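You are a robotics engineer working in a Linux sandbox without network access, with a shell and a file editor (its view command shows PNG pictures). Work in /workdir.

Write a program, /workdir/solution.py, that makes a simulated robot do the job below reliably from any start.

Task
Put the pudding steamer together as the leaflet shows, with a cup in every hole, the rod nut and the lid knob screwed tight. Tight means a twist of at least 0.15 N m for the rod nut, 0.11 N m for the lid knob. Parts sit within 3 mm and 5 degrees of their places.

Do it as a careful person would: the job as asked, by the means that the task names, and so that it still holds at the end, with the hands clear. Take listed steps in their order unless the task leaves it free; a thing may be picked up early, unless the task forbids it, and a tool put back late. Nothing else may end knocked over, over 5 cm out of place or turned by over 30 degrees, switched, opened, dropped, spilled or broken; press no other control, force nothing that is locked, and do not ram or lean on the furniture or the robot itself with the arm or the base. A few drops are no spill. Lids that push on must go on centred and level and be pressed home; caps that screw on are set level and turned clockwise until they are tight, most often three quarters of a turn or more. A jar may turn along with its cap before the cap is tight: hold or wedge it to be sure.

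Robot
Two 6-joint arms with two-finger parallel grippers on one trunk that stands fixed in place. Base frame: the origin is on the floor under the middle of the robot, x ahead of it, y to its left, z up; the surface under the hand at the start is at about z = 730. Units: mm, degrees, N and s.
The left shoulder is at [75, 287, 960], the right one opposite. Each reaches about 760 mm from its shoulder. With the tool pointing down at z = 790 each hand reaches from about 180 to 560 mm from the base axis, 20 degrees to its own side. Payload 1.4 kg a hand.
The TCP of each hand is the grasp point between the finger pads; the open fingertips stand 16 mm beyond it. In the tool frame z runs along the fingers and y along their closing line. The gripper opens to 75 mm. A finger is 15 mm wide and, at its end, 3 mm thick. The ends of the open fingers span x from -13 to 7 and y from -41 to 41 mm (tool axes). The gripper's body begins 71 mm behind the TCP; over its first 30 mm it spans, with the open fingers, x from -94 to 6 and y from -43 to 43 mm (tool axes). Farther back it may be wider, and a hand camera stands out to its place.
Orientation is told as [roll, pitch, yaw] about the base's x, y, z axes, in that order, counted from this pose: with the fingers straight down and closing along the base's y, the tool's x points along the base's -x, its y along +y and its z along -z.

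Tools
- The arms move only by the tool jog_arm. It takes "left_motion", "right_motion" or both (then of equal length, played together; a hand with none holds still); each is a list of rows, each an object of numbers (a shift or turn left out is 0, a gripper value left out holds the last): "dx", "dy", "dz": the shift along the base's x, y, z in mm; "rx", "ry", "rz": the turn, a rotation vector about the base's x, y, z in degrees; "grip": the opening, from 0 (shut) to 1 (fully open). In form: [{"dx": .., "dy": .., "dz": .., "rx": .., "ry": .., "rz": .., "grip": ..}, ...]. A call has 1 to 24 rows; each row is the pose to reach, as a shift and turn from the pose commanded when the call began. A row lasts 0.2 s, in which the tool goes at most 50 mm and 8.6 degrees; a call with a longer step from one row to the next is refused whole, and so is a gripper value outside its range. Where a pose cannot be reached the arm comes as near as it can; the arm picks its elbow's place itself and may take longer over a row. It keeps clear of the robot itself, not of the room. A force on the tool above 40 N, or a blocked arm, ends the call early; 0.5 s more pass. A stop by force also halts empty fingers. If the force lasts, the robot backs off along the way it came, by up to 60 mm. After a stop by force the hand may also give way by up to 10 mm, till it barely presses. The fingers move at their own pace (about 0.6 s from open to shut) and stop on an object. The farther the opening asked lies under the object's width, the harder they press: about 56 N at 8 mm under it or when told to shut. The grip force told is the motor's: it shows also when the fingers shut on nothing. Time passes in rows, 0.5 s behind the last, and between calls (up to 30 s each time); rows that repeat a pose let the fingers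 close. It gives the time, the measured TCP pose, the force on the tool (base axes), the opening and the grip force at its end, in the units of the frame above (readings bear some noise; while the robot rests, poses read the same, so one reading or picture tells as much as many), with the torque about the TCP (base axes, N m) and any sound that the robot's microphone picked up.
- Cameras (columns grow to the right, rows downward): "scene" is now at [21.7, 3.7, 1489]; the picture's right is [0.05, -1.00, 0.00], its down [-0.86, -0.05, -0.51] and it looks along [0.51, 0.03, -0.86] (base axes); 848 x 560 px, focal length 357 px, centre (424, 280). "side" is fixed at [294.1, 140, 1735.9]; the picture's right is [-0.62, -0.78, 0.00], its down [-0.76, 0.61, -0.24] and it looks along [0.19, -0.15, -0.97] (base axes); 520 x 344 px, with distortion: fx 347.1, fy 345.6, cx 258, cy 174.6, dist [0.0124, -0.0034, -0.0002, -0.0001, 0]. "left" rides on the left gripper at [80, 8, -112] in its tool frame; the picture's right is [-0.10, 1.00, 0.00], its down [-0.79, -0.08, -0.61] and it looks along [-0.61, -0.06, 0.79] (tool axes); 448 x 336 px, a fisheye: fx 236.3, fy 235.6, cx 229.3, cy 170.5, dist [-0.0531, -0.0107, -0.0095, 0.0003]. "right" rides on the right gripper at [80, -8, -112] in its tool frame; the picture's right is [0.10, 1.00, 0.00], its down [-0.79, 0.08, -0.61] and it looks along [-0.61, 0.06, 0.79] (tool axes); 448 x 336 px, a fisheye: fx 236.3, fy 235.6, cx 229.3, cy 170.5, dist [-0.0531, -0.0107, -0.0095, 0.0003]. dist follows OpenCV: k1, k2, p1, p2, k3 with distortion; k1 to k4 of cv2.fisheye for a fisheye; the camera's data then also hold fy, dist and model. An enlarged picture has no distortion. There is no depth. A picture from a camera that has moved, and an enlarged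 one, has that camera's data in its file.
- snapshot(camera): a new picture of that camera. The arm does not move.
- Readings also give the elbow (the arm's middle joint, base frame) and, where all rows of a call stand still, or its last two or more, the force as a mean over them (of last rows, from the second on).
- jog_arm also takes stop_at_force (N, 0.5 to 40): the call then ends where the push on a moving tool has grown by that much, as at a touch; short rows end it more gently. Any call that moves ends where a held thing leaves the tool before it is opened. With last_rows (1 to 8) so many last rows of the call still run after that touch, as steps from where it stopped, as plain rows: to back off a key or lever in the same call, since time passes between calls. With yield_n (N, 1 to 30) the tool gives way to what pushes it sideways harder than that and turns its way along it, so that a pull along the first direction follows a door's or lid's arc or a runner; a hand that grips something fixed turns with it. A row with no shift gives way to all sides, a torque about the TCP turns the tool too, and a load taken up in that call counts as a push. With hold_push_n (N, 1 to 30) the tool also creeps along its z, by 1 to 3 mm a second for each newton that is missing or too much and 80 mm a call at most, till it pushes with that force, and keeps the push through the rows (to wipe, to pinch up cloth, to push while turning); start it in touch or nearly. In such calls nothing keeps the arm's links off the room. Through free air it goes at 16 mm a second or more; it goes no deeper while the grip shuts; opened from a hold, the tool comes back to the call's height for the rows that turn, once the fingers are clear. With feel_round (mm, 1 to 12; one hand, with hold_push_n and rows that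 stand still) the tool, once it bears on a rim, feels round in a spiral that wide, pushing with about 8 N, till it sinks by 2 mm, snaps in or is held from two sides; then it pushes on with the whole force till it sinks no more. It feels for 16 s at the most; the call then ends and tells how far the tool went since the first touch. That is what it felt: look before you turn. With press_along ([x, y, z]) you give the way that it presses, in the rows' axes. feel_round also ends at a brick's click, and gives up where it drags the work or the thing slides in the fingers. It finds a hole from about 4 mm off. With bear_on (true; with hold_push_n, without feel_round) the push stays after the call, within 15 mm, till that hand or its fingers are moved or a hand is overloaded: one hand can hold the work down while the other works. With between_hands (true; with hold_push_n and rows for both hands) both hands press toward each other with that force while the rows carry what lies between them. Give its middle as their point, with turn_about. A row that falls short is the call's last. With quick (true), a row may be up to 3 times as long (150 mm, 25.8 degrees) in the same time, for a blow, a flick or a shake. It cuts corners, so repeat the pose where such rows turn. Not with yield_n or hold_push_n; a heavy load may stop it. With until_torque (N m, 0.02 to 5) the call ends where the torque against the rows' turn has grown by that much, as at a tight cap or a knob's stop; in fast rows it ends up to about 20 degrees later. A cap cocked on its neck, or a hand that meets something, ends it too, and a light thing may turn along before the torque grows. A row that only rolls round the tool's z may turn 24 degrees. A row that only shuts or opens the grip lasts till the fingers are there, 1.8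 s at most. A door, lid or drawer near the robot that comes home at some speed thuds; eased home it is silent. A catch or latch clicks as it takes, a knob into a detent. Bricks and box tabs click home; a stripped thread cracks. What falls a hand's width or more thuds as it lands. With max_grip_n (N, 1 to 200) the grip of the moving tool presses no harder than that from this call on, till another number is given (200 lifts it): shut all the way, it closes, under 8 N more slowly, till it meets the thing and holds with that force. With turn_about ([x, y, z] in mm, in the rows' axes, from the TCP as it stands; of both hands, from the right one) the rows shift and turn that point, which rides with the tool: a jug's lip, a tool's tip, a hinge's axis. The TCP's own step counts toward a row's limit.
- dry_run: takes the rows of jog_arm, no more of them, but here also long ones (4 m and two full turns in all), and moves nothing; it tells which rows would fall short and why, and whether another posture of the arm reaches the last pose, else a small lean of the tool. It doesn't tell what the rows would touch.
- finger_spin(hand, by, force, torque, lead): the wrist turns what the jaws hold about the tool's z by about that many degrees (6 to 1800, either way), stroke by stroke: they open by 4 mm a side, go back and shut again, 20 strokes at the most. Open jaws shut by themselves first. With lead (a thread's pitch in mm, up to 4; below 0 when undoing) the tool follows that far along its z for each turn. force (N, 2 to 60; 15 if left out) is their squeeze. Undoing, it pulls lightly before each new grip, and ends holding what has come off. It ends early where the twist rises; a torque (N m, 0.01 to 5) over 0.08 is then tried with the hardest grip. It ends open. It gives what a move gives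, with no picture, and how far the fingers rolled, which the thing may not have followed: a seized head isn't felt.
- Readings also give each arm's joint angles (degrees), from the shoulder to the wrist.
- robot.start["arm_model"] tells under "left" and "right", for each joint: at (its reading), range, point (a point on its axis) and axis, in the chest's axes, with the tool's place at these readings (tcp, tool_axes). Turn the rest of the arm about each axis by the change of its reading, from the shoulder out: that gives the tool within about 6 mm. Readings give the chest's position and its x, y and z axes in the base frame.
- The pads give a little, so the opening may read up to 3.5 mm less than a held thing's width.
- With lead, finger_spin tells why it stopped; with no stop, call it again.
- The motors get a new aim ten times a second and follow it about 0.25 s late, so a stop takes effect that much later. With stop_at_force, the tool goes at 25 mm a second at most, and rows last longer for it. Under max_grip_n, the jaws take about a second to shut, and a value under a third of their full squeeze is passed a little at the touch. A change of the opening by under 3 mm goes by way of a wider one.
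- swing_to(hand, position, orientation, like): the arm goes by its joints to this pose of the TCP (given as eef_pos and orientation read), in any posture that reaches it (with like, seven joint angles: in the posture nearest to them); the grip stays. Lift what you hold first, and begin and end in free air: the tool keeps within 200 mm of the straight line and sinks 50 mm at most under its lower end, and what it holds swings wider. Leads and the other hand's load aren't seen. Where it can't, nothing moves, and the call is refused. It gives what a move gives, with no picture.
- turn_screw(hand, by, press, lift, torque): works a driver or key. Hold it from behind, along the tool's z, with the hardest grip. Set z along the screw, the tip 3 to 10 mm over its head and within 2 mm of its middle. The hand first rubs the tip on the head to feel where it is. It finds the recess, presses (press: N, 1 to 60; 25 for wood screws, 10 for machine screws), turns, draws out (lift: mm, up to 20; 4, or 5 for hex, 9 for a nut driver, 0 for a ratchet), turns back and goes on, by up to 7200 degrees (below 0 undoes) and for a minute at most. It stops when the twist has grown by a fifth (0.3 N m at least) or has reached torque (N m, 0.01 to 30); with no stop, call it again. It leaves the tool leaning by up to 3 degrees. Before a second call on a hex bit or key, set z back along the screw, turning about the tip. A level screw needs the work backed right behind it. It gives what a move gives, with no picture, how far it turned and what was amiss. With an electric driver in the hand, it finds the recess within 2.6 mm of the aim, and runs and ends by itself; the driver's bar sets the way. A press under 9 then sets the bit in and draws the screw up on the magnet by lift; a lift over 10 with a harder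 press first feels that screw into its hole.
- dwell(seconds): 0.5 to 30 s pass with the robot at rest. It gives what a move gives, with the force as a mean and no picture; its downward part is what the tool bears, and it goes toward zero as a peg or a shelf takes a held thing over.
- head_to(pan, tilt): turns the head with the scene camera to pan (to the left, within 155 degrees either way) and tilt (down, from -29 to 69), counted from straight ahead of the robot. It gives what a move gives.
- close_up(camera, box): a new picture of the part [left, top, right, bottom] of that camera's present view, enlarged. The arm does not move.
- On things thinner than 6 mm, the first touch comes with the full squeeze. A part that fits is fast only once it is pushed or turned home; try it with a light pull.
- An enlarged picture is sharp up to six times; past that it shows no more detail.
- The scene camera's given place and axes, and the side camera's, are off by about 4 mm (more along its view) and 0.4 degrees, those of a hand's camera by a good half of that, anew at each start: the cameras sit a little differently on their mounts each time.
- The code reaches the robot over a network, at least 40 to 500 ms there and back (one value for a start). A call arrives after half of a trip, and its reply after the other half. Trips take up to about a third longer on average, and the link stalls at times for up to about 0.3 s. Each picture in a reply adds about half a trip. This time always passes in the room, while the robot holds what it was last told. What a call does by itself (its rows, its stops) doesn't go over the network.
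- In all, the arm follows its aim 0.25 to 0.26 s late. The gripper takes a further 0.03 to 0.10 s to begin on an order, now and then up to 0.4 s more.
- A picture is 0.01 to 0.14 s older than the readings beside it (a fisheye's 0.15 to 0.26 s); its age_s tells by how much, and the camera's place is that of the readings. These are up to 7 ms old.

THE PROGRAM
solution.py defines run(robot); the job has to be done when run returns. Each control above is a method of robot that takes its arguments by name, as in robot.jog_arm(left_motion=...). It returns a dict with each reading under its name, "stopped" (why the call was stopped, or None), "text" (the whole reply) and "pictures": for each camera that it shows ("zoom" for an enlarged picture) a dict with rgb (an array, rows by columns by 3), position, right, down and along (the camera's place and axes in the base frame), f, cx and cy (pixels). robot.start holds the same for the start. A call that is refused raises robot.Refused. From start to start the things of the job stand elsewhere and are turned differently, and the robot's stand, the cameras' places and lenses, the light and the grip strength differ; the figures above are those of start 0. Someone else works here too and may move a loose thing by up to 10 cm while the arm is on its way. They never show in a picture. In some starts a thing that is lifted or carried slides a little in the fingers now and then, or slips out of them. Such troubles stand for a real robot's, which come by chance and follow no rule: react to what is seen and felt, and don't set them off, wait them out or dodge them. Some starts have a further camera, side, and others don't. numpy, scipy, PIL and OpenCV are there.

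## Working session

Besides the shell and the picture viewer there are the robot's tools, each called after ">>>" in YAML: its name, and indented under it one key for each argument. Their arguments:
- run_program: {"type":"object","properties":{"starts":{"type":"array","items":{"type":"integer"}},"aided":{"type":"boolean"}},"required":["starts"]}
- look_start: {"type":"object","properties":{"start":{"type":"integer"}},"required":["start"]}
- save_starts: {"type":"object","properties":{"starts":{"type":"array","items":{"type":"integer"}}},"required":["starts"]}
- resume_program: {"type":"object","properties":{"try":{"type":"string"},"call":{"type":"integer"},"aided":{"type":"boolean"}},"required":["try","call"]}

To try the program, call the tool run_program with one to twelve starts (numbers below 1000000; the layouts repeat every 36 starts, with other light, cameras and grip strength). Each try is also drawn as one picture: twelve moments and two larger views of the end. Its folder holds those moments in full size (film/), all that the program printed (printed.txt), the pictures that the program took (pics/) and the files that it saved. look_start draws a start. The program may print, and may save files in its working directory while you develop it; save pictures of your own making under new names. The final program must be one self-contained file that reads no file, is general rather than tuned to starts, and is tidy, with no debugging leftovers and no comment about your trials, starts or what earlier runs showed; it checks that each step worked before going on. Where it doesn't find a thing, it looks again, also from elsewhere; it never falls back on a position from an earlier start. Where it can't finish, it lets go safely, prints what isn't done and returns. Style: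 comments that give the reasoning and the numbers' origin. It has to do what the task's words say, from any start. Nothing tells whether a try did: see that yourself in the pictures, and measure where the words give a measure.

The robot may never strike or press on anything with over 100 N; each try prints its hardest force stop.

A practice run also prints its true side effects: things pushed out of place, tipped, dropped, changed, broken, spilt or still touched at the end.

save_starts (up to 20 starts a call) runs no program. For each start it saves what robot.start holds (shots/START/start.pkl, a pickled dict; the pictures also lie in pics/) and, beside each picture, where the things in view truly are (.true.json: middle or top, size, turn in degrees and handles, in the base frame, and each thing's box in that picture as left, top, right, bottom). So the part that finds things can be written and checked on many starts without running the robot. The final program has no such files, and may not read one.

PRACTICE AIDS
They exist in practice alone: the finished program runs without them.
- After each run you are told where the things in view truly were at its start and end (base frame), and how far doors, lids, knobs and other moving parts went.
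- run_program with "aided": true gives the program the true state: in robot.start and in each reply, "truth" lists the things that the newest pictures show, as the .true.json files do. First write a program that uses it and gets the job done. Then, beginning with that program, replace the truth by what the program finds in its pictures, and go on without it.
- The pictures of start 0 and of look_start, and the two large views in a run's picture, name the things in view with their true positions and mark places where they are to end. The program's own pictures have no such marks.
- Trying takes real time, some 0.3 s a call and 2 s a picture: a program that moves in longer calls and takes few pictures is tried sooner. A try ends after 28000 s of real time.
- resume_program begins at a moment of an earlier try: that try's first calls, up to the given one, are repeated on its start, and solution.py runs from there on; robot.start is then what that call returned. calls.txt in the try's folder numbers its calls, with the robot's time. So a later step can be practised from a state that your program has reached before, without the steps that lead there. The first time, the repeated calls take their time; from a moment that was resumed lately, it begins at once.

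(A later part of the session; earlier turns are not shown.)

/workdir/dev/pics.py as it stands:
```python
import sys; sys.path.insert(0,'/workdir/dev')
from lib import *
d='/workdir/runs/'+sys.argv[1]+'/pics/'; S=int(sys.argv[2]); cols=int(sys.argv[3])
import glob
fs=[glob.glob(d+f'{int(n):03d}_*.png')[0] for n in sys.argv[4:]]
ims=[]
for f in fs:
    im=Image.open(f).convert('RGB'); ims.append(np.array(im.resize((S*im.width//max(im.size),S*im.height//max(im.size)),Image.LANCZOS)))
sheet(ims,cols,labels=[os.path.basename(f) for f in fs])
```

>>> run_program:
  starts: [35,1006,2001,3002]

```text
start 35: the program ran to its end; ended at 1661 s after 984 calls; force stops 0; side effects: none; picture: runs/055_start35/film.png
truly, at the start (base frame, mm): steamer pan middle [640.0, 30.0, 765.0], turned -90.0 degrees; footed tier middle [473.0, 40.0, 788.0], turned -90.0 degrees; spacer tube middle [413.0, -64.0, 762.0], turned 89.0 degrees; flat tier middle [640.0, -192.0, 750.0], turned -90.0 degrees; pudding cup middle [432.0, 313.0, 758.0], turned 90.0 degrees; pudding cup middle [417.0, 231.0, 758.0], turned 16.0 degrees; pudding cup middle [432.0, 151.0, 758.0], turned 90.0 degrees; pudding cup middle [521.0, 271.0, 758.0], turned -86.0 degrees; pudding cup middle [522.0, -118.0, 758.0], turned -80.0 degrees; pudding cup middle [513.0, 151.0, 758.0], turned 90.0 degrees; domed lid middle [645.0, 252.0, 791.0], turned 90.0 degrees; rod nut middle [396.0, -268.0, 751.0], turned -68.0 degrees; lid knob middle [425.0, -181.0, 756.0], turned -114.0 degrees; green t-shirt middle [536.0, 490.0, 760.0], its own corners (two of the hem, then the upper outer ends) [[557.0, 535.0, 736.0], [523.0, 483.0, 761.0], [625.0, 579.0, 736.0], [453.0, 520.0, 735.0]], the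 middle of its top edge [633.0, 410.0, 737.0], 20% lying open; steamer board middle [565.0, 30.0, 741.0], turned -90.0 degrees; folded maroon t-shirt middle [585.0, -423.0, 761.0], turned -89.0 degrees
truly, at the end (base frame, mm): steamer pan middle [514.0, -55.0, 765.0], turned -92.0 degrees; footed tier middle [514.0, -56.0, 791.0], turned 91.0 degrees; spacer tube middle [514.0, -56.0, 790.0], turned -75.0 degrees; flat tier middle [514.0, -55.0, 818.0], turned 90.0 degrees; pudding cup middle [472.0, -55.0, 809.0], turned -135.0 degrees; pudding cup middle [535.0, -91.0, 766.0], turned 171.0 degrees; pudding cup middle [471.0, -56.0, 766.0], turned -124.0 degrees; pudding cup middle [533.0, -89.0, 809.0], turned 54.0 degrees; pudding cup middle [533.0, -20.0, 766.0], turned 149.0 degrees; pudding cup middle [533.0, -19.0, 809.0], turned -140.0 degrees; domed lid middle [513.0, -56.0, 825.0], turned -55.0 degrees; rod nut middle [514.0, -56.0, 836.0], turned 150.0 degrees; lid knob middle [513.0, -56.0, 878.0], turned -170.0 degrees; green t-shirt middle [536.0, 490.0, 760.0], its own corners (two of the hem, then the upper outer ends) [[557.0, 535.0, 736.0], [523.0, 483.0, 761.0], [625.0, 579.0, 736.0], [453.0, 520.0, 735.0]], the middle of its top edge [633.0, 410.0, 737.0], 20% lying open; folded maroon t-shirt middle [585.0, -423.0, 761.0], turned -89.0 degrees; folded grey t-shirt middle [593.0, -418.0, 740.0], turned -91.0 degrees
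Setback: the cup is not where it was expected: 2% of its edges are seen.
Setback: the fingers closed to 16 mm on the footed tier.
The steamer is put together.

start 1006: the program ran to its end; ended at 1323 s after 807 calls; force stops 0; side effects: none; picture: runs/055_start1006/film.png
truly, at the start (base frame, mm): steamer pan middle [542.0, 32.0, 765.0], turned -90.0 degrees; footed tier middle [375.0, 41.0, 788.0], turned -90.0 degrees; spacer tube middle [258.0, -143.0, 750.0], turned -63.0 degrees; flat tier middle [543.0, -190.0, 750.0], turned -90.0 degrees; pudding cup middle [334.0, 314.0, 758.0], turned 90.0 degrees; pudding cup middle [334.0, 233.0, 758.0], turned 90.0 degrees; pudding cup middle [334.0, 152.0, 758.0], turned 90.0 degrees; pudding cup middle [415.0, 315.0, 758.0], turned 90.0 degrees; pudding cup middle [415.0, 234.0, 758.0], turned 90.0 degrees; pudding cup middle [415.0, 153.0, 758.0], turned 90.0 degrees; domed lid middle [547.0, 254.0, 791.0], turned 90.0 degrees; rod nut middle [302.0, -229.0, 751.0], turned -142.0 degrees; lid knob middle [388.0, -175.0, 756.0], turned 64.0 degrees; steamer board middle [467.0, 32.0, 741.0], turned -90.0 degrees; folded maroon t-shirt middle [485.0, -423.0, 761.0], turned -89.0 degrees; folded grey t-shirt middle [493.0, -418.0, 740.0], turned -91.0 degrees
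truly, at the end (base frame, mm): steamer pan middle [511.0, 29.0, 765.0], turned -93.0 degrees; footed tier middle [511.0, 28.0, 791.0], turned -152.0 degrees; spacer tube middle [511.0, 29.0, 790.0], turned -84.0 degrees; flat tier middle [511.0, 28.0, 818.0], turned -153.0 degrees; pudding cup middle [530.0, -8.0, 766.0], turned 1.0 degrees; pudding cup middle [532.0, 62.0, 766.0], turned 7.0 degrees; pudding cup middle [470.0, 30.0, 766.0], turned 14.0 degrees; pudding cup middle [532.0, 63.0, 809.0], turned -17.0 degrees; pudding cup middle [469.0, 30.0, 809.0], turned -18.0 degrees; pudding cup middle [530.0, -9.0, 809.0], turned 6.0 degrees; domed lid middle [511.0, 28.0, 825.0], turned 48.0 degrees; rod nut middle [511.0, 28.0, 836.0], turned -155.0 degrees; lid knob middle [511.0, 28.0, 878.0], turned 114.0 degrees; green t-shirt middle [436.0, 490.0, 760.0], its own corners (two of the hem, then the upper outer ends) [[457.0, 535.0, 736.0], [422.0, 483.0, 761.0], [525.0, 579.0, 736.0], [353.0, 520.0, 735.0]], the middle of its top edge [533.0, 410.0, 737.0], 20% lying open; folded maroon t-shirt middle [485.0, -423.0, 761.0], turned -89.0 degrees; folded grey t-shirt middle [493.0, -418.0, 740.0], turned -91.0 degrees
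The steamer is put together.

start 2001: the program ran to its end; ended at 1281 s after 789 calls; force stops 0; side effects: none; picture: runs/055_start2001/film.png
truly, at the start (base frame, mm): steamer pan middle [590.0, 30.0, 765.0], turned -90.0 degrees; footed tier middle [423.0, 40.0, 788.0], turned -90.0 degrees; spacer tube middle [488.0, -265.0, 762.0], turned 144.0 degrees; flat tier middle [590.0, -192.0, 750.0], turned -90.0 degrees; pudding cup middle [353.0, 308.0, 758.0], turned -39.0 degrees; pudding cup middle [382.0, 232.0, 758.0], turned 90.0 degrees; pudding cup middle [351.0, 159.0, 758.0], turned -19.0 degrees; pudding cup middle [467.0, 330.0, 758.0], turned 171.0 degrees; pudding cup middle [463.0, 232.0, 758.0], turned 90.0 degrees; pudding cup middle [463.0, 151.0, 758.0], turned 90.0 degrees; domed lid middle [594.0, 260.0, 791.0], turned 174.0 degrees; rod nut middle [366.0, -68.0, 751.0], turned 153.0 degrees; lid knob middle [432.0, -259.0, 756.0], turned 126.0 degrees; green t-shirt middle [486.0, 490.0, 760.0], its own corners (two of the hem, then the upper outer ends) [[507.0, 535.0, 736.0], [473.0, 483.0, 761.0], [575.0, 579.0, 736.0], [403.0, 520.0, 735.0]], the middle of its top edge [583.0, 410.0, 737.0], 20% lying open; steamer board middle [515.0, 30.0, 741.0], turned -90.0 degrees; wash tray middle [612.0, 490.0, 755.0], turned -90.0 degrees
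truly, at the end (base frame, mm): steamer pan middle [475.0, -26.0, 765.0], turned -93.0 degrees; footed tier middle [475.0, -25.0, 791.0], turned -151.0 degrees; spacer tube middle [476.0, -26.0, 790.0], turned 103.0 degrees; flat tier middle [476.0, -26.0, 818.0], turned -150.0 degrees; pudding cup middle [496.0, -62.0, 766.0], turned -124.0 degrees; pudding cup middle [434.0, -25.0, 766.0], turned -54.0 degrees; pudding cup middle [497.0, 9.0, 766.0], turned -100.0 degrees; pudding cup middle [496.0, 8.0, 809.0], turned 63.0 degrees; pudding cup middle [435.0, -26.0, 809.0], turned -28.0 degrees; pudding cup middle [495.0, -62.0, 809.0], turned 3.0 degrees; domed lid middle [475.0, -27.0, 825.0], turned 153.0 degrees; lid knob middle [475.0, -27.0, 878.0], turned 171.0 degrees; green t-shirt middle [486.0, 490.0, 760.0], its own corners (two of the hem, then the upper outer ends) [[507.0, 535.0, 736.0], [473.0, 483.0, 761.0], [575.0, 579.0, 736.0], [403.0, 520.0, 735.0]], the middle of its top edge [583.0, 410.0, 737.0], 20% lying open; folded maroon t-shirt middle [535.0, -423.0, 761.0], turned -89.0 degrees; folded grey t-shirt middle [543.0, -418.0, 740.0], turned -91.0 degrees; wash tray middle [612.0, 490.0, 755.0], turned -90.0 degrees
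Setback: the lid is not where it was expected: 9% of its edges are seen.
The steamer is put together.

start 3002: the program ran to its end; ended at 1431 s after 841 calls; force stops 0; side effects: none; picture: runs/055_start3002/film.png
truly, at the start (base frame, mm): steamer pan middle [590.0, 30.0, 765.0], turned -90.0 degrees; footed tier middle [423.0, 40.0, 788.0], turned -90.0 degrees; spacer tube middle [408.0, -140.0, 762.0], turned 118.0 degrees; flat tier middle [590.0, -192.0, 750.0], turned -90.0 degrees; pudding cup middle [348.0, 330.0, 758.0], turned 91.0 degrees; pudding cup middle [389.0, 258.0, 758.0], turned -61.0 degrees; pudding cup middle [324.0, 162.0, 751.0], turned 174.0 degrees; pudding cup middle [463.0, 313.0, 758.0], turned 90.0 degrees; pudding cup middle [463.0, 232.0, 758.0], turned 90.0 degrees; pudding cup middle [463.0, 151.0, 758.0], turned 90.0 degrees; domed lid middle [595.0, 252.0, 791.0], turned 90.0 degrees; rod nut middle [428.0, -202.0, 751.0], turned 137.0 degrees; lid knob middle [334.0, -236.0, 744.0], turned 106.0 degrees; steamer board middle [515.0, 30.0, 741.0], turned -90.0 degrees; folded maroon t-shirt middle [535.0, -423.0, 761.0], turned -89.0 degrees; folded grey t-shirt middle [543.0, -418.0, 740.0], turned -91.0 degrees
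truly, at the end (base frame, mm): steamer pan middle [500.0, -25.0, 765.0], turned -93.0 degrees; footed tier middle [499.0, -23.0, 791.0], turned -150.0 degrees; spacer tube middle [499.0, -23.0, 790.0], turned 54.0 degrees; flat tier middle [500.0, -24.0, 818.0], turned -149.0 degrees; pudding cup middle [521.0, 11.0, 766.0], turned -21.0 degrees; pudding cup middle [520.0, -59.0, 766.0], turned -128.0 degrees; pudding cup middle [460.0, -24.0, 766.0], turned 101.0 degrees; pudding cup middle [521.0, -59.0, 809.0], turned -14.0 degrees; pudding cup middle [519.0, 10.0, 809.0], turned -5.0 degrees; pudding cup middle [459.0, -25.0, 809.0], turned -23.0 degrees; domed lid middle [499.0, -25.0, 825.0], turned 40.0 degrees; rod nut middle [499.0, -23.0, 836.0], turned 144.0 degrees; lid knob middle [499.0, -25.0, 878.0], turned 178.0 degrees; green t-shirt middle [486.0, 490.0, 760.0], its own corners (two of the hem, then the upper outer ends) [[507.0, 535.0, 736.0], [473.0, 483.0, 761.0], [575.0, 579.0, 736.0], [403.0, 520.0, 735.0]], the middle of its top edge [583.0, 410.0, 737.0], 20% lying open; folded maroon t-shirt middle [535.0, -423.0, 761.0], turned -89.0 degrees; folded grey t-shirt middle [543.0, -418.0, 740.0], turned -91.0 degrees
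Setback: the nut is not where it was expected: 0% of its edges are seen.
The steamer is put together.
```

```bash
cd /workdir/dev; rm -f /tmp/m.png; ls ../runs/055_start2001/pics | grep scene.png | tr '\n' ' '; n=$(ls ../runs/055_start2001/pics | grep scene.png | sed -n 3p | cut -d_ -f1); L=$(ls ../runs/055_start2001/pics | grep zoom.png | awk -F_ -v n=$n '$1+0<n+0 {print $1}' | tail -12 | awk 'NR%2==0' | tr '\n' ' '); python3 pics.py 055_start2001 380 3 $L
```

```text
000_scene.png 004_scene.png 615_scene.png 839_scene.png 
```

View /tmp/m.png

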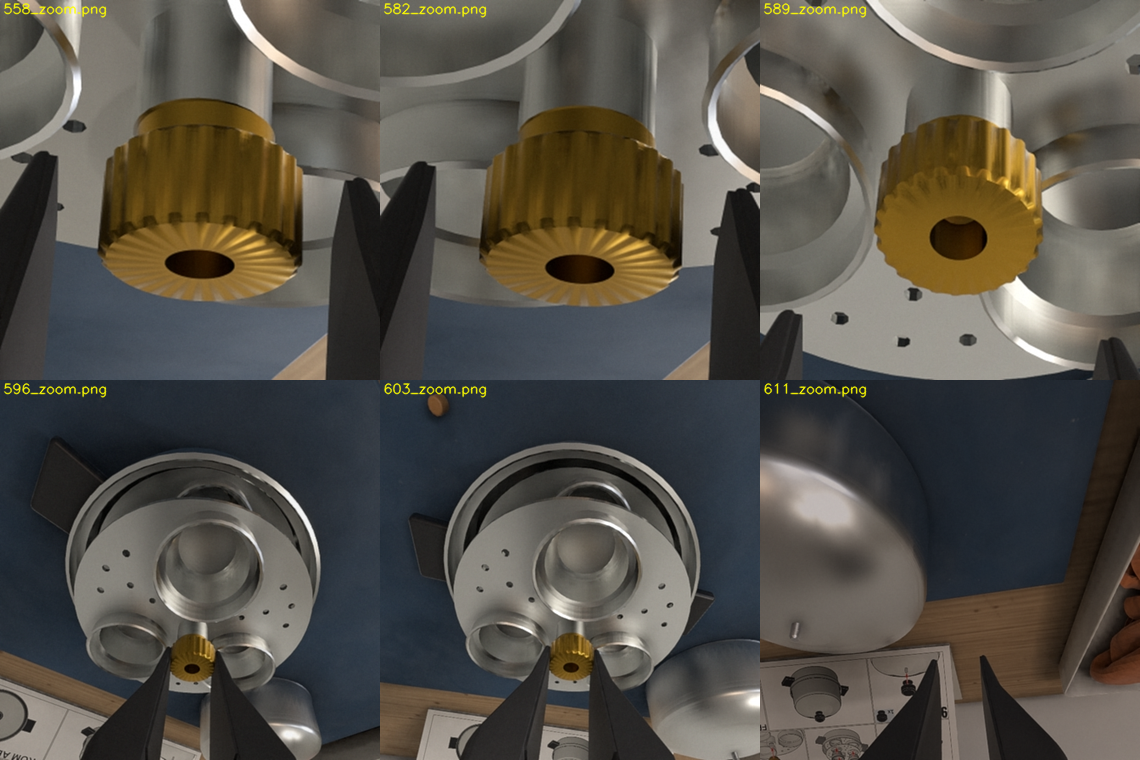

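>>> run_program:
  starts: [4003,5009,6018,7031]

```text
start 4003: the program ran to its end; ended at 1360 s after 844 calls; force stops 0; side effects: none; picture: runs/056_start4003/film.png
truly, at the start (base frame, mm): steamer pan middle [640.0, 30.0, 765.0], turned -90.0 degrees; footed tier middle [473.0, 40.0, 788.0], turned -90.0 degrees; spacer tube middle [400.0, -99.0, 762.0], turned 0.0 degrees; flat tier middle [640.0, -192.0, 750.0], turned -90.0 degrees; pudding cup middle [374.0, 328.0, 746.0], turned 168.0 degrees; pudding cup middle [444.0, 247.0, 758.0], turned -84.0 degrees; pudding cup middle [432.0, 151.0, 758.0], turned 90.0 degrees; pudding cup middle [513.0, 313.0, 758.0], turned 90.0 degrees; pudding cup middle [513.0, 232.0, 758.0], turned 90.0 degrees; pudding cup middle [513.0, 151.0, 758.0], turned 90.0 degrees; domed lid middle [660.0, 266.0, 791.0], turned 8.0 degrees; rod nut middle [535.0, -158.0, 751.0], turned 175.0 degrees; lid knob middle [412.0, -186.0, 756.0], turned -83.0 degrees; green t-shirt middle [536.0, 490.0, 760.0], its own corners (two of the hem, then the upper outer ends) [[557.0, 535.0, 736.0], [522.0, 483.0, 761.0], [625.0, 579.0, 736.0], [453.0, 520.0, 735.0]], the middle of its top edge [633.0, 410.0, 737.0], 20% lying open; steamer board middle [565.0, 30.0, 741.0], turned -90.0 degrees
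truly, at the end (base frame, mm): steamer pan middle [475.0, -19.0, 765.0], turned -90.0 degrees; footed tier middle [474.0, -17.0, 791.0], turned -148.0 degrees; spacer tube middle [474.0, -18.0, 790.0], turned -53.0 degrees; flat tier middle [474.0, -18.0, 818.0], turned -148.0 degrees; pudding cup middle [495.0, -53.0, 766.0], turned 77.0 degrees; pudding cup middle [493.0, 18.0, 766.0], turned -180.0 degrees; pudding cup middle [432.0, -20.0, 766.0], turned -43.0 degrees; pudding cup middle [496.0, -53.0, 809.0], turned -13.0 degrees; pudding cup middle [495.0, 17.0, 809.0], turned -4.0 degrees; pudding cup middle [433.0, -20.0, 809.0], turned -16.0 degrees; domed lid middle [475.0, -20.0, 825.0], turned -56.0 degrees; rod nut middle [474.0, -17.0, 836.0], turned 128.0 degrees; lid knob middle [475.0, -20.0, 878.0], turned -53.0 degrees; green t-shirt middle [536.0, 490.0, 760.0], its own corners (two of the hem, then the upper outer ends) [[557.0, 535.0, 736.0], [522.0, 483.0, 761.0], [625.0, 579.0, 736.0], [453.0, 520.0, 735.0]], the middle of its top edge [633.0, 410.0, 737.0], 20% lying open; folded maroon t-shirt middle [585.0, -423.0, 761.0], turned -89.0 degrees; folded grey t-shirt middle [593.0, -418.0, 740.0], turned -91.0 degrees
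The steamer is put together.

start 5009: the program ran to its end; ended at 1521 s after 928 calls; force stops 0; side effects: none; picture: runs/056_start5009/film.png
truly, at the start (base frame, mm): steamer pan middle [640.0, 30.0, 765.0], turned -90.0 degrees; footed tier middle [473.0, 40.0, 788.0], turned -90.0 degrees; spacer tube middle [501.0, -151.0, 762.0], turned -170.0 degrees; flat tier middle [643.0, -177.0, 750.0], turned 8.0 degrees; pudding cup middle [432.0, 313.0, 758.0], turned 90.0 degrees; pudding cup middle [432.0, 232.0, 758.0], turned 90.0 degrees; pudding cup middle [432.0, 151.0, 758.0], turned 90.0 degrees; pudding cup middle [513.0, 313.0, 758.0], turned 90.0 degrees; pudding cup middle [513.0, 232.0, 758.0], turned 90.0 degrees; pudding cup middle [513.0, 151.0, 758.0], turned 90.0 degrees; domed lid middle [656.0, 275.0, 791.0], turned -87.0 degrees; rod nut middle [508.0, -70.0, 751.0], turned 154.0 degrees; lid knob middle [378.0, -95.0, 744.0], turned 1.0 degrees; steamer board middle [565.0, 30.0, 741.0], turned -90.0 degrees; green t-shirt middle [536.0, 490.0, 760.0], its own corners (two of the hem, then the upper outer ends) [[557.0, 535.0, 736.0], [522.0, 483.0, 761.0], [625.0, 579.0, 736.0], [453.0, 520.0, 735.0]], the middle of its top edge [633.0, 410.0, 737.0], 20% lying open
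truly, at the end (base frame, mm): steamer pan middle [486.0, -22.0, 765.0], turned -91.0 degrees; footed tier middle [488.0, -22.0, 791.0], turned 91.0 degrees; spacer tube middle [487.0, -22.0, 790.0], turned 14.0 degrees; flat tier middle [487.0, -22.0, 818.0], turned -149.0 degrees; pudding cup middle [445.0, -24.0, 766.0], turned -118.0 degrees; pudding cup middle [509.0, -58.0, 766.0], turned -122.0 degrees; pudding cup middle [506.0, 15.0, 766.0], turned -120.0 degrees; pudding cup middle [507.0, -57.0, 809.0], turned -136.0 degrees; pudding cup middle [506.0, 13.0, 809.0], turned -141.0 degrees; pudding cup middle [445.0, -22.0, 809.0], turned -115.0 degrees; domed lid middle [486.0, -24.0, 825.0], turned -111.0 degrees; rod nut middle [488.0, -22.0, 836.0], turned -9.0 degrees; lid knob middle [486.0, -24.0, 878.0], turned 20.0 degrees; green t-shirt middle [536.0, 490.0, 760.0], its own corners (two of the hem, then the upper outer ends) [[557.0, 535.0, 736.0], [522.0, 483.0, 761.0], [625.0, 579.0, 736.0], [453.0, 520.0, 735.0]], the middle of its top edge [633.0, 410.0, 737.0], 20% lying open; folded maroon t-shirt middle [585.0, -423.0, 761.0], turned -89.0 degrees; folded grey t-shirt middle [593.0, -418.0, 740.0], turned -91.0 degrees
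Setback: the lid has swung in the fingers, and may have pushed the tiers.
The steamer is put together.

start 6018: the program ran to its end; ended at 1402 s after 866 calls; force stops 0; side effects: none; picture: runs/056_start6018/film.png
truly, at the start (base frame, mm): steamer pan middle [590.0, -20.0, 765.0], turned -90.0 degrees; footed tier middle [423.0, -10.0, 788.0], turned -90.0 degrees; spacer tube middle [491.0, -286.0, 762.0], turned 110.0 degrees; flat tier middle [590.0, -242.0, 750.0], turned -90.0 degrees; pudding cup middle [348.0, 275.0, 758.0], turned 136.0 degrees; pudding cup middle [382.0, 182.0, 758.0], turned 90.0 degrees; pudding cup middle [382.0, 101.0, 758.0], turned 90.0 degrees; pudding cup middle [463.0, 263.0, 758.0], turned 90.0 degrees; pudding cup middle [463.0, 182.0, 758.0], turned 90.0 degrees; pudding cup middle [463.0, 101.0, 758.0], turned 90.0 degrees; domed lid middle [595.0, 202.0, 791.0], turned 90.0 degrees; rod nut middle [469.0, -150.0, 751.0], turned -100.0 degrees; lid knob middle [374.0, -167.0, 756.0], turned 168.0 degrees; green t-shirt middle [486.0, 440.0, 760.0], its own corners (two of the hem, then the upper outer ends) [[507.0, 485.0, 736.0], [472.0, 433.0, 761.0], [575.0, 529.0, 736.0], [403.0, 470.0, 735.0]], the middle of its top edge [583.0, 360.0, 737.0], 20% lying open; steamer board middle [515.0, -20.0, 741.0], turned -90.0 degrees; wash tray middle [612.0, 440.0, 755.0], turned -90.0 degrees
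truly, at the end (base frame, mm): steamer pan middle [500.0, -45.0, 765.0], turned -96.0 degrees; footed tier middle [500.0, -45.0, 791.0], turned 145.0 degrees; spacer tube middle [500.0, -44.0, 790.0], turned 28.0 degrees; flat tier middle [500.0, -44.0, 818.0], turned 146.0 degrees; pudding cup middle [476.0, -79.0, 766.0], turned -5.0 degrees; pudding cup middle [541.0, -49.0, 766.0], turned -55.0 degrees; pudding cup middle [483.0, -8.0, 766.0], turned -50.0 degrees; pudding cup middle [482.0, -8.0, 809.0], turned -17.0 degrees; pudding cup middle [478.0, -77.0, 809.0], turned -40.0 degrees; pudding cup middle [541.0, -47.0, 809.0], turned -21.0 degrees; domed lid middle [499.0, -46.0, 825.0], turned 35.0 degrees; rod nut middle [500.0, -45.0, 836.0], turned 174.0 degrees; lid knob middle [499.0, -46.0, 878.0], turned -167.0 degrees; green t-shirt middle [486.0, 440.0, 760.0], its own corners (two of the hem, then the upper outer ends) [[507.0, 485.0, 736.0], [472.0, 433.0, 761.0], [575.0, 529.0, 736.0], [403.0, 470.0, 735.0]], the middle of its top edge [583.0, 360.0, 737.0], 20% lying open; folded maroon t-shirt middle [535.0, -473.0, 761.0], turned -89.0 degrees; folded grey t-shirt middle [543.0, -468.0, 740.0], turned -91.0 degrees
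Setback: the cup is not where it was expected: 0% of its edges are seen.
The steamer is put together.

start 7031: the program ran to its end; ended at 1405 s after 858 calls; force stops 0; side effects: none; picture: runs/056_start7031/film.png
truly, at the start (base frame, mm): steamer pan middle [680.0, -17.0, 765.0], turned -91.0 degrees; footed tier middle [513.0, -4.0, 788.0], turned -91.0 degrees; spacer tube middle [504.0, -120.0, 762.0], turned 40.0 degrees; flat tier middle [676.0, -239.0, 750.0], turned -91.0 degrees; pudding cup middle [476.0, 270.0, 758.0], turned 89.0 degrees; pudding cup middle [475.0, 189.0, 758.0], turned 89.0 degrees; pudding cup middle [483.0, 112.0, 758.0], turned 146.0 degrees; pudding cup middle [557.0, 268.0, 758.0], turned 89.0 degrees; pudding cup middle [556.0, 187.0, 758.0], turned 89.0 degrees; pudding cup middle [555.0, 106.0, 758.0], turned 89.0 degrees; domed lid middle [688.0, 205.0, 791.0], turned 89.0 degrees; rod nut middle [445.0, -116.0, 751.0], turned 146.0 degrees; lid knob middle [439.0, -258.0, 756.0], turned -14.0 degrees; green t-shirt middle [586.0, 440.0, 760.0], its own corners (two of the hem, then the upper outer ends) [[607.0, 485.0, 736.0], [572.0, 433.0, 761.0], [675.0, 529.0, 736.0], [503.0, 470.0, 735.0]], the middle of its top edge [683.0, 360.0, 737.0], 20% lying open; steamer board middle [605.0, -16.0, 741.0], turned -91.0 degrees
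truly, at the end (base frame, mm): steamer pan middle [507.0, -39.0, 765.0], turned -93.0 degrees; footed tier middle [507.0, -38.0, 791.0], turned -151.0 degrees; flat tier middle [507.0, -38.0, 818.0], turned -149.0 degrees; pudding cup middle [526.0, -75.0, 766.0], turned 10.0 degrees; pudding cup middle [528.0, -4.0, 766.0], turned 11.0 degrees; pudding cup middle [467.0, -38.0, 766.0], turned 76.0 degrees; pudding cup middle [526.0, -3.0, 809.0], turned 9.0 degrees; pudding cup middle [465.0, -39.0, 809.0], turned -20.0 degrees; pudding cup middle [528.0, -74.0, 809.0], turned 22.0 degrees; domed lid middle [506.0, -40.0, 825.0], turned 39.0 degrees; rod nut middle [507.0, -38.0, 836.0], turned 94.0 degrees; lid knob middle [506.0, -40.0, 878.0], turned 32.0 degrees; green t-shirt middle [586.0, 440.0, 760.0], its own corners (two of the hem, then the upper outer ends) [[607.0, 485.0, 736.0], [572.0, 433.0, 761.0], [675.0, 529.0, 736.0], [503.0, 470.0, 735.0]], the middle of its top edge [683.0, 360.0, 737.0], 20% lying open; folded maroon t-shirt middle [635.0, -473.0, 761.0], turned -89.0 degrees; folded grey t-shirt middle [643.0, -468.0, 740.0], turned -91.0 degrees
The steamer is put together.
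```

>>> run_program:
  starts: [8012,9028,10021,11047]

```text
start 8012: the program ran to its end; ended at 1365 s after 847 calls; force stops 0; side effects: none; picture: runs/057_start8012/film.png
truly, at the start (base frame, mm): steamer pan middle [540.0, -120.0, 765.0], turned -90.0 degrees; footed tier middle [373.0, -110.0, 788.0], turned -90.0 degrees; spacer tube middle [265.0, -235.0, 737.0], turned 86.0 degrees; flat tier middle [512.0, -338.0, 750.0], turned -117.0 degrees; pudding cup middle [332.0, 163.0, 758.0], turned 90.0 degrees; pudding cup middle [315.0, 87.0, 758.0], turned -26.0 degrees; pudding cup middle [332.0, 1.0, 758.0], turned 90.0 degrees; pudding cup middle [406.0, 172.0, 758.0], turned 117.0 degrees; pudding cup middle [413.0, 82.0, 758.0], turned 90.0 degrees; pudding cup middle [413.0, 1.0, 758.0], turned 90.0 degrees; domed lid middle [576.0, 116.0, 791.0], turned 76.0 degrees; rod nut middle [388.0, -303.0, 751.0], turned 43.0 degrees; lid knob middle [351.0, -361.0, 756.0], turned -170.0 degrees; steamer board middle [465.0, -120.0, 741.0], turned -90.0 degrees; green t-shirt middle [436.0, 340.0, 760.0], its own corners (two of the hem, then the upper outer ends) [[457.0, 385.0, 736.0], [423.0, 333.0, 761.0], [525.0, 429.0, 736.0], [353.0, 370.0, 735.0]], the middle of its top edge [533.0, 260.0, 737.0], 20% lying open; folded maroon t-shirt middle [485.0, -573.0, 761.0], turned -89.0 degrees
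truly, at the end (base frame, mm): steamer pan middle [490.0, -78.0, 765.0], turned -90.0 degrees; footed tier middle [490.0, -78.0, 791.0], turned -148.0 degrees; spacer tube middle [490.0, -78.0, 790.0], turned -4.0 degrees; flat tier middle [491.0, -78.0, 818.0], turned -150.0 degrees; pudding cup middle [511.0, -113.0, 809.0], turned 6.0 degrees; pudding cup middle [510.0, -43.0, 809.0], turned -75.0 degrees; pudding cup middle [449.0, -78.0, 766.0], turned 22.0 degrees; pudding cup middle [510.0, -42.0, 766.0], turned 57.0 degrees; pudding cup middle [450.0, -79.0, 809.0], turned 7.0 degrees; pudding cup middle [512.0, -112.0, 766.0], turned 20.0 degrees; domed lid middle [489.0, -79.0, 825.0], turned 34.0 degrees; rod nut middle [490.0, -78.0, 836.0], turned 36.0 degrees; lid knob middle [489.0, -79.0, 878.0], turned -106.0 degrees; green t-shirt middle [436.0, 340.0, 760.0], its own corners (two of the hem, then the upper outer ends) [[457.0, 385.0, 736.0], [423.0, 333.0, 761.0], [525.0, 429.0, 736.0], [353.0, 370.0, 735.0]], the middle of its top edge [533.0, 260.0, 737.0], 20% lying open; folded maroon t-shirt middle [485.0, -573.0, 761.0], turned -89.0 degrees; folded grey t-shirt middle [493.0, -568.0, 740.0], turned -91.0 degrees
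The steamer is put together.

start 9028: the program ran to its end; ended at 1439 s after 907 calls; force stops 0; side effects: none; picture: runs/057_start9028/film.png
truly, at the start (base frame, mm): steamer pan middle [640.0, 30.0, 765.0], turned -90.0 degrees; footed tier middle [473.0, 40.0, 788.0], turned -90.0 degrees; spacer tube middle [360.0, -100.0, 750.0], turned -132.0 degrees; flat tier middle [698.0, -205.0, 750.0], turned -85.0 degrees; pudding cup middle [432.0, 313.0, 758.0], turned 90.0 degrees; pudding cup middle [402.0, 238.0, 758.0], turned 21.0 degrees; pudding cup middle [422.0, 156.0, 758.0], turned 130.0 degrees; pudding cup middle [521.0, 328.0, 758.0], turned -25.0 degrees; pudding cup middle [513.0, 232.0, 758.0], turned 90.0 degrees; pudding cup middle [509.0, 158.0, 758.0], turned -41.0 degrees; domed lid middle [645.0, 252.0, 791.0], turned 90.0 degrees; rod nut middle [414.0, -227.0, 751.0], turned -24.0 degrees; lid knob middle [493.0, -68.0, 756.0], turned 119.0 degrees; steamer board middle [565.0, 30.0, 741.0], turned -90.0 degrees
truly, at the end (base frame, mm): steamer pan middle [506.0, -30.0, 765.0], turned -90.0 degrees; footed tier middle [506.0, -30.0, 791.0], turned 139.0 degrees; spacer tube middle [506.0, -30.0, 790.0], turned 92.0 degrees; flat tier middle [505.0, -30.0, 818.0], turned 138.0 degrees; pudding cup middle [491.0, 8.0, 766.0], turned -117.0 degrees; pudding cup middle [479.0, -61.0, 766.0], turned -124.0 degrees; pudding cup middle [546.0, -39.0, 766.0], turned -8.0 degrees; pudding cup middle [545.0, -39.0, 809.0], turned 152.0 degrees; pudding cup middle [477.0, -62.0, 809.0], turned -75.0 degrees; pudding cup middle [491.0, 7.0, 809.0], turned 138.0 degrees; domed lid middle [505.0, -31.0, 825.0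], turned 41.0 degrees; rod nut middle [506.0, -30.0, 836.0], turned -137.0 degrees; lid knob middle [505.0, -31.0, 878.0], turned 150.0 degrees; green t-shirt middle [536.0, 490.0, 760.0], its own corners (two of the hem, then the upper outer ends) [[557.0, 535.0, 736.0], [522.0, 483.0, 761.0], [625.0, 579.0, 736.0], [453.0, 520.0, 735.0]], the middle of its top edge [633.0, 410.0, 737.0], 20% lying open; folded maroon t-shirt middle [585.0, -423.0, 761.0], turned -89.0 degrees; folded grey t-shirt middle [593.0, -418.0, 740.0], turned -91.0 degrees
Setback: the cup is not where it was expected: 1% of its edges are seen.
The steamer is put together.

start 10021: the program ran to its end; ended at 1939 s after 627 calls; force stops 0; side effects: none; picture: runs/057_start10021/film.png
truly, at the start (base frame, mm): steamer pan middle [640.0, -20.0, 765.0], turned -90.0 degrees; footed tier middle [473.0, -10.0, 788.0], turned -90.0 degrees; spacer tube middle [515.0, -134.0, 762.0], turned 14.0 degrees; flat tier middle [670.0, -228.0, 750.0], turned 76.0 degrees; pudding cup middle [432.0, 263.0, 758.0], turned 90.0 degrees; pudding cup middle [432.0, 182.0, 758.0], turned 90.0 degrees; pudding cup middle [403.0, 103.0, 758.0], turned -70.0 degrees; pudding cup middle [505.0, 246.0, 758.0], turned -179.0 degrees; pudding cup middle [513.0, 182.0, 758.0], turned 90.0 degrees; pudding cup middle [428.0, -161.0, 758.0], turned 123.0 degrees; domed lid middle [645.0, 202.0, 791.0], turned 90.0 degrees; rod nut middle [366.0, -133.0, 739.0], turned 26.0 degrees; lid knob middle [416.0, -263.0, 756.0], turned -109.0 degrees; green t-shirt middle [536.0, 440.0, 760.0], its own corners (two of the hem, then the upper outer ends) [[557.0, 485.0, 736.0], [523.0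, 433.0, 761.0], [625.0, 529.0, 736.0], [453.0, 470.0, 735.0]], the middle of its top edge [633.0, 360.0, 737.0], 20% lying open; steamer board middle [565.0, -20.0, 741.0], turned -90.0 degrees; folded maroon t-shirt middle [585.0, -473.0, 761.0], turned -89.0 degrees
truly, at the end (base frame, mm): steamer pan middle [518.0, 33.0, 765.0], turned -92.0 degrees; footed tier middle [518.0, 33.0, 791.0], turned -101.0 degrees; spacer tube middle [518.0, 32.0, 790.0], turned 30.0 degrees; flat tier middle [518.0, 32.0, 819.0], turned 139.0 degrees; pudding cup middle [559.0, 24.0, 766.0], turned 68.0 degrees; pudding cup middle [505.0, 71.0, 766.0], turned 65.0 degrees; pudding cup middle [172.0, 150.0, 62.0], turned -145.0 degrees; pudding cup middle [505.0, 71.0, 809.0], turned 117.0 degrees; pudding cup middle [493.0, 2.0, 809.0], turned 101.0 degrees; pudding cup middle [492.0, 2.0, 766.0], turned 138.0 degrees; domed lid middle [645.0, 202.0, 791.0], turned 90.0 degrees; rod nut middle [366.0, -133.0, 739.0], turned 26.0 degrees; lid knob middle [416.0, -263.0, 756.0], turned -109.0 degrees; green t-shirt middle [536.0, 440.0, 760.0], its own corners (two of the hem, then the upper outer ends) [[557.0, 485.0, 736.0], [523.0, 433.0, 761.0], [625.0, 529.0, 736.0], [453.0, 470.0, 735.0]], the middle of its top edge [633.0, 360.0, 737.0], 20% lying open; folded maroon t-shirt middle [585.0, -473.0, 761.0], turned -89.0 degrees; folded grey t-shirt middle [593.0, -468.0, 740.0], turned -91.0 degrees
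Setback: the left arm stopped: stopped in row 7 (left hand): the held thing left the tool; the commanded pose is now the measured one.
Setback: a cup has not been found.
Setback: no arm can bring the cup to its seat.
Setback: a cup has not been found.
Setback: no arm can bring the cup to its seat.
Setback: no arm can bring the cup to its seat.
Setback: the cup is not where it was expected: 13% of its edges are seen.
Setback: the cup is not where it was expected: 7% of its edges are seen.
Setback: a cup has not been found.
Setback: a cup has not been found.
Setback: a cup has not been found.
Setback: a cup has not been found.
Setback: a cup has not been found.
Not done: cup, nut, lid, knob.

start 11047: the program ran to its end; ended at 1543 s after 997 calls; force stops 0; side effects: none; picture: runs/057_start11047/film.png
truly, at the start (base frame, mm): steamer pan middle [540.0, -70.0, 765.0], turned -90.0 degrees; footed tier middle [337.0, -138.0, 788.0], turned -17.0 degrees; spacer tube middle [431.0, -267.0, 762.0], turned -37.0 degrees; flat tier middle [581.0, -294.0, 750.0], turned 75.0 degrees; pudding cup middle [273.0, 226.0, 751.0], turned -91.0 degrees; pudding cup middle [270.0, 153.0, 751.0], turned -139.0 degrees; pudding cup middle [305.0, 75.0, 758.0], turned -113.0 degrees; pudding cup middle [413.0, 213.0, 758.0], turned 90.0 degrees; pudding cup middle [413.0, 132.0, 758.0], turned 90.0 degrees; pudding cup middle [413.0, 51.0, 758.0], turned 90.0 degrees; domed lid middle [545.0, 152.0, 791.0], turned 90.0 degrees; rod nut middle [446.0, -339.0, 751.0], turned -137.0 degrees; lid knob middle [306.0, -425.0, 744.0], turned -8.0 degrees; steamer board middle [465.0, -70.0, 741.0], turned -90.0 degrees; folded maroon t-shirt middle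 [485.0, -523.0, 761.0], turned -89.0 degrees; folded grey t-shirt middle [493.0, -518.0, 740.0], turned -91.0 degrees
truly, at the end (base frame, mm): steamer pan middle [496.0, -56.0, 765.0], turned -92.0 degrees; footed tier middle [496.0, -57.0, 791.0], turned -92.0 degrees; spacer tube middle [496.0, -56.0, 790.0], turned -83.0 degrees; flat tier middle [496.0, -56.0, 818.0], turned 30.0 degrees; pudding cup middle [476.0, -92.0, 809.0], turned 120.0 degrees; pudding cup middle [475.0, -21.0, 809.0], turned 86.0 degrees; pudding cup middle [537.0, -57.0, 766.0], turned 169.0 degrees; pudding cup middle [474.0, -92.0, 766.0], turned -1.0 degrees; pudding cup middle [537.0, -55.0, 809.0], turned 0.0 degrees; pudding cup middle [476.0, -21.0, 766.0], turned 7.0 degrees; domed lid middle [496.0, -57.0, 825.0], turned 61.0 degrees; rod nut middle [496.0, -57.0, 836.0], turned 144.0 degrees; lid knob middle [496.0, -57.0, 878.0], turned 92.0 degrees; green t-shirt middle [436.0, 390.0, 760.0], its own corners (two of the hem, then the upper outer ends) [[457.0, 435.0, 736.0], [423.0, 383.0, 761.0], [525.0, 479.0, 736.0], [353.0, 420.0, 735.0]], the middle of its top edge [533.0, 310.0, 737.0], 20% lying open; folded maroon t-shirt middle [485.0, -523.0, 761.0], turned -89.0 degrees; folded grey t-shirt middle [493.0, -518.0, 740.0], turned -91.0 degrees
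Setback: the flat tier is not where it was expected: 4% of its edges are seen.
Setback: the right arm stopped: row 2 (row 2: the arm would meet the robot's body; short by 7.0 mm and 0.0 degrees).
Setback: the right arm stopped: row 2 (row 2: the arm would meet the robot's body; short by 10.0 mm and 0.0 degrees).
Setback: the right arm stopped: row 2 (row 2: the arm would meet the robot's body; short by 10.0 mm and 0.0 degrees).
Setback: the right arm stopped: row 1 (row 1: the arm would meet the robot's body; short by 3.0 mm and 0.0 degrees).
Setback: the right arm stopped: stopped in row 7 (right hand): the held thing left the tool; the commanded pose is now the measured one.
Setback: the fingers came to rest 4 mm from their place on the lid.
The steamer is put together.
```

```bash
cd /workdir/dev; rm -f /tmp/m.png; ls ../runs/057_start10021/pics | grep scene.png | head -4 | tr '\n' ' '; n=$(ls ../runs/057_start10021/pics | grep scene.png | sed -n 3p | cut -d_ -f1); L=$(ls ../runs/057_start10021/pics | grep -E '(left|right).png' | awk -F_ -v n=$n '$1+0<n+0 {print $1}' | tail -3 | tr '\n' ' '); echo $L; for k in $L; do cat ../runs/057_start10021/pics/${k}_*.json | cut -c1-60; echo; done
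ls ../runs/057_start9028/pics | grep scene.png | tr '\n' ' '; ls ../runs/057_start9028/pics | grep -E '(left|right).png' | awk -F_ '$1+0>560 && $1+0<760 {print}' | tr '\n' ' '
python3 pics.py 057_start10021 560 2 $L $((10#$n))
```

```text
000_scene.png 005_scene.png 277_scene.png 377_scene.png 261 265 270
{"position": [447.7, -77.1, 918.7], "right": [-0.8541, 0.516

{"position": [313.2, 164.1, 896.3], "right": [0.6009, 0.7989

{"position": [312.6, 165.2, 871.1], "right": [0.5998, 0.7995

000_scene.png 005_scene.png 156_scene.png 962_scene.png 568_right.png 578_right.png 589_right.png 599_right.png 610_right.png 620_right.png 631_right.png 641_right.png 651_right.png 662_right.png 673_right.png 674_right.png 678_right.png 681_right.png 685_right.png 688_right.png 692_right.png 695_right.png 698_right.png 702_right.png 705_right.png 708_right.png 712_right.png 715_right.png 721_right.png 724_right.png 728_right.png 731_right.png 734_right.png 737_right.png 741_right.png 745_left.png 750_left.png 755_left.png 
```

View /tmp/m.png

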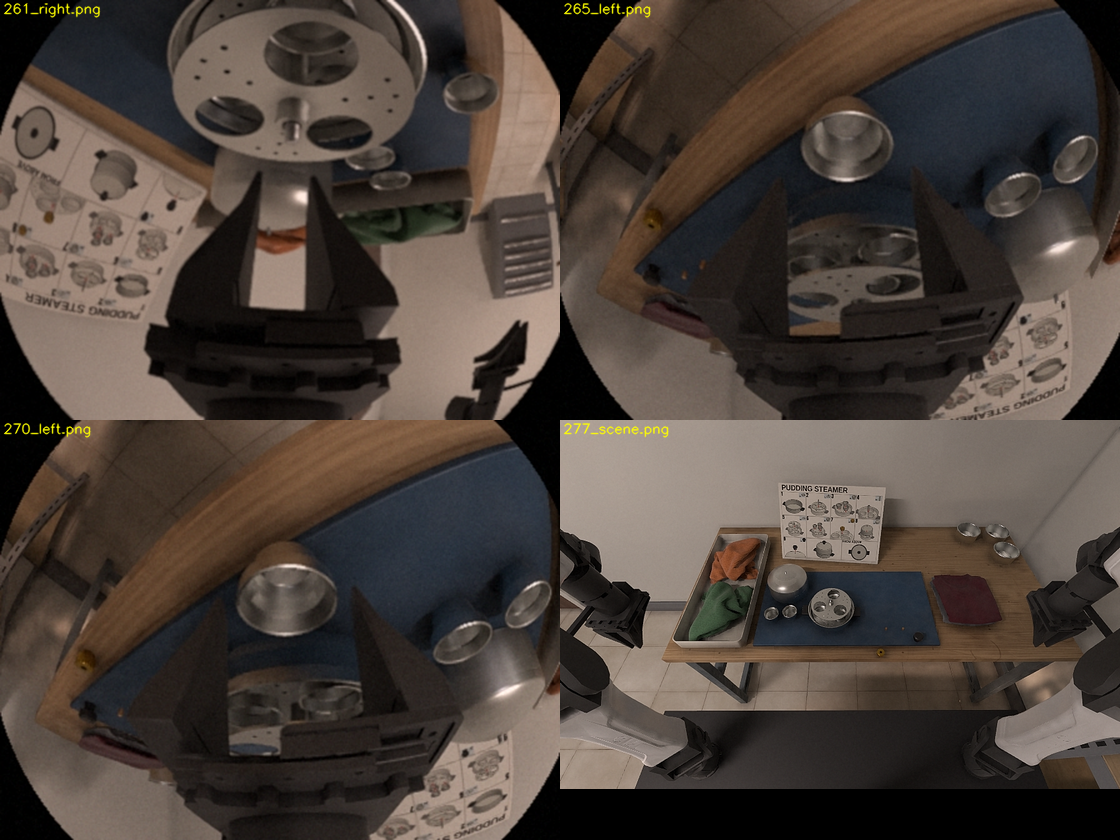

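```bash
cd /workdir; cmp solution.py /tmp/built_v10.py && echo same; wc -l solution.py; ls runs | tail -8; ls runs/057_start9028; ls dev src
```

```text
same
2350 solution.py
056_start4003
056_start5009
056_start6018
056_start7031
057_start10021
057_start11047
057_start8012
057_start9028
calls.txt
film
film.png
pics
printed.txt
solution.py
dev:
__pycache__
a.py
aid.py
b.py
ba.py
base.py
blk.py
build.py
bundle.pkl
dims.py
ed.py
endoff.py
err0.py
err1.py
err2.py
err3.py
exp_nut1.py
exp_nut2.py
fit0.py
fit1.py
gates.py
gates2.py
gates3.py
geo1.py
ghost.py
ghost2.py
hist.py
hist2.py
kin.py
lib.py
lidfit.py
lidfit2.py
lidlean.py
mid34.py
miss.py
mk.sh
mont.py
odd.py
off.py
offs.py
pics.py
plan.py
plan2.py
plan3.py
plan4.py
range.py
refit.py
resurvey.py
rnd.py
seat.py
stiff.py
sv.py
sv2.py
t1.py
t10.py
t11.py
t12.py
t13.py
t16.py
t17.py
t2.py
t3.py
t4.py
t5.py
t6.py
t7.py
t8.py
t9.py
through.py
tr6.py
tw.py
yaws.py
yaws2.py

src:
head.txt
s1_geometry.py
s2_parts.py
s3_vision.py
s4_arm.py
s5_survey.py
s6_scene.py
s7_planner.py
s8_hands.py
s9_job.py
```

```bash
cd /workdir; cat runs/057_start9028/printed.txt | head -80; echo ------; cat runs/058*/printed.txt | head -40
```

```text
Setback: the cup is not where it was expected: 1% of its edges are seen.
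The steamer is put together.
------cat: 'runs/058*/printed.txt': No such file or directory
```

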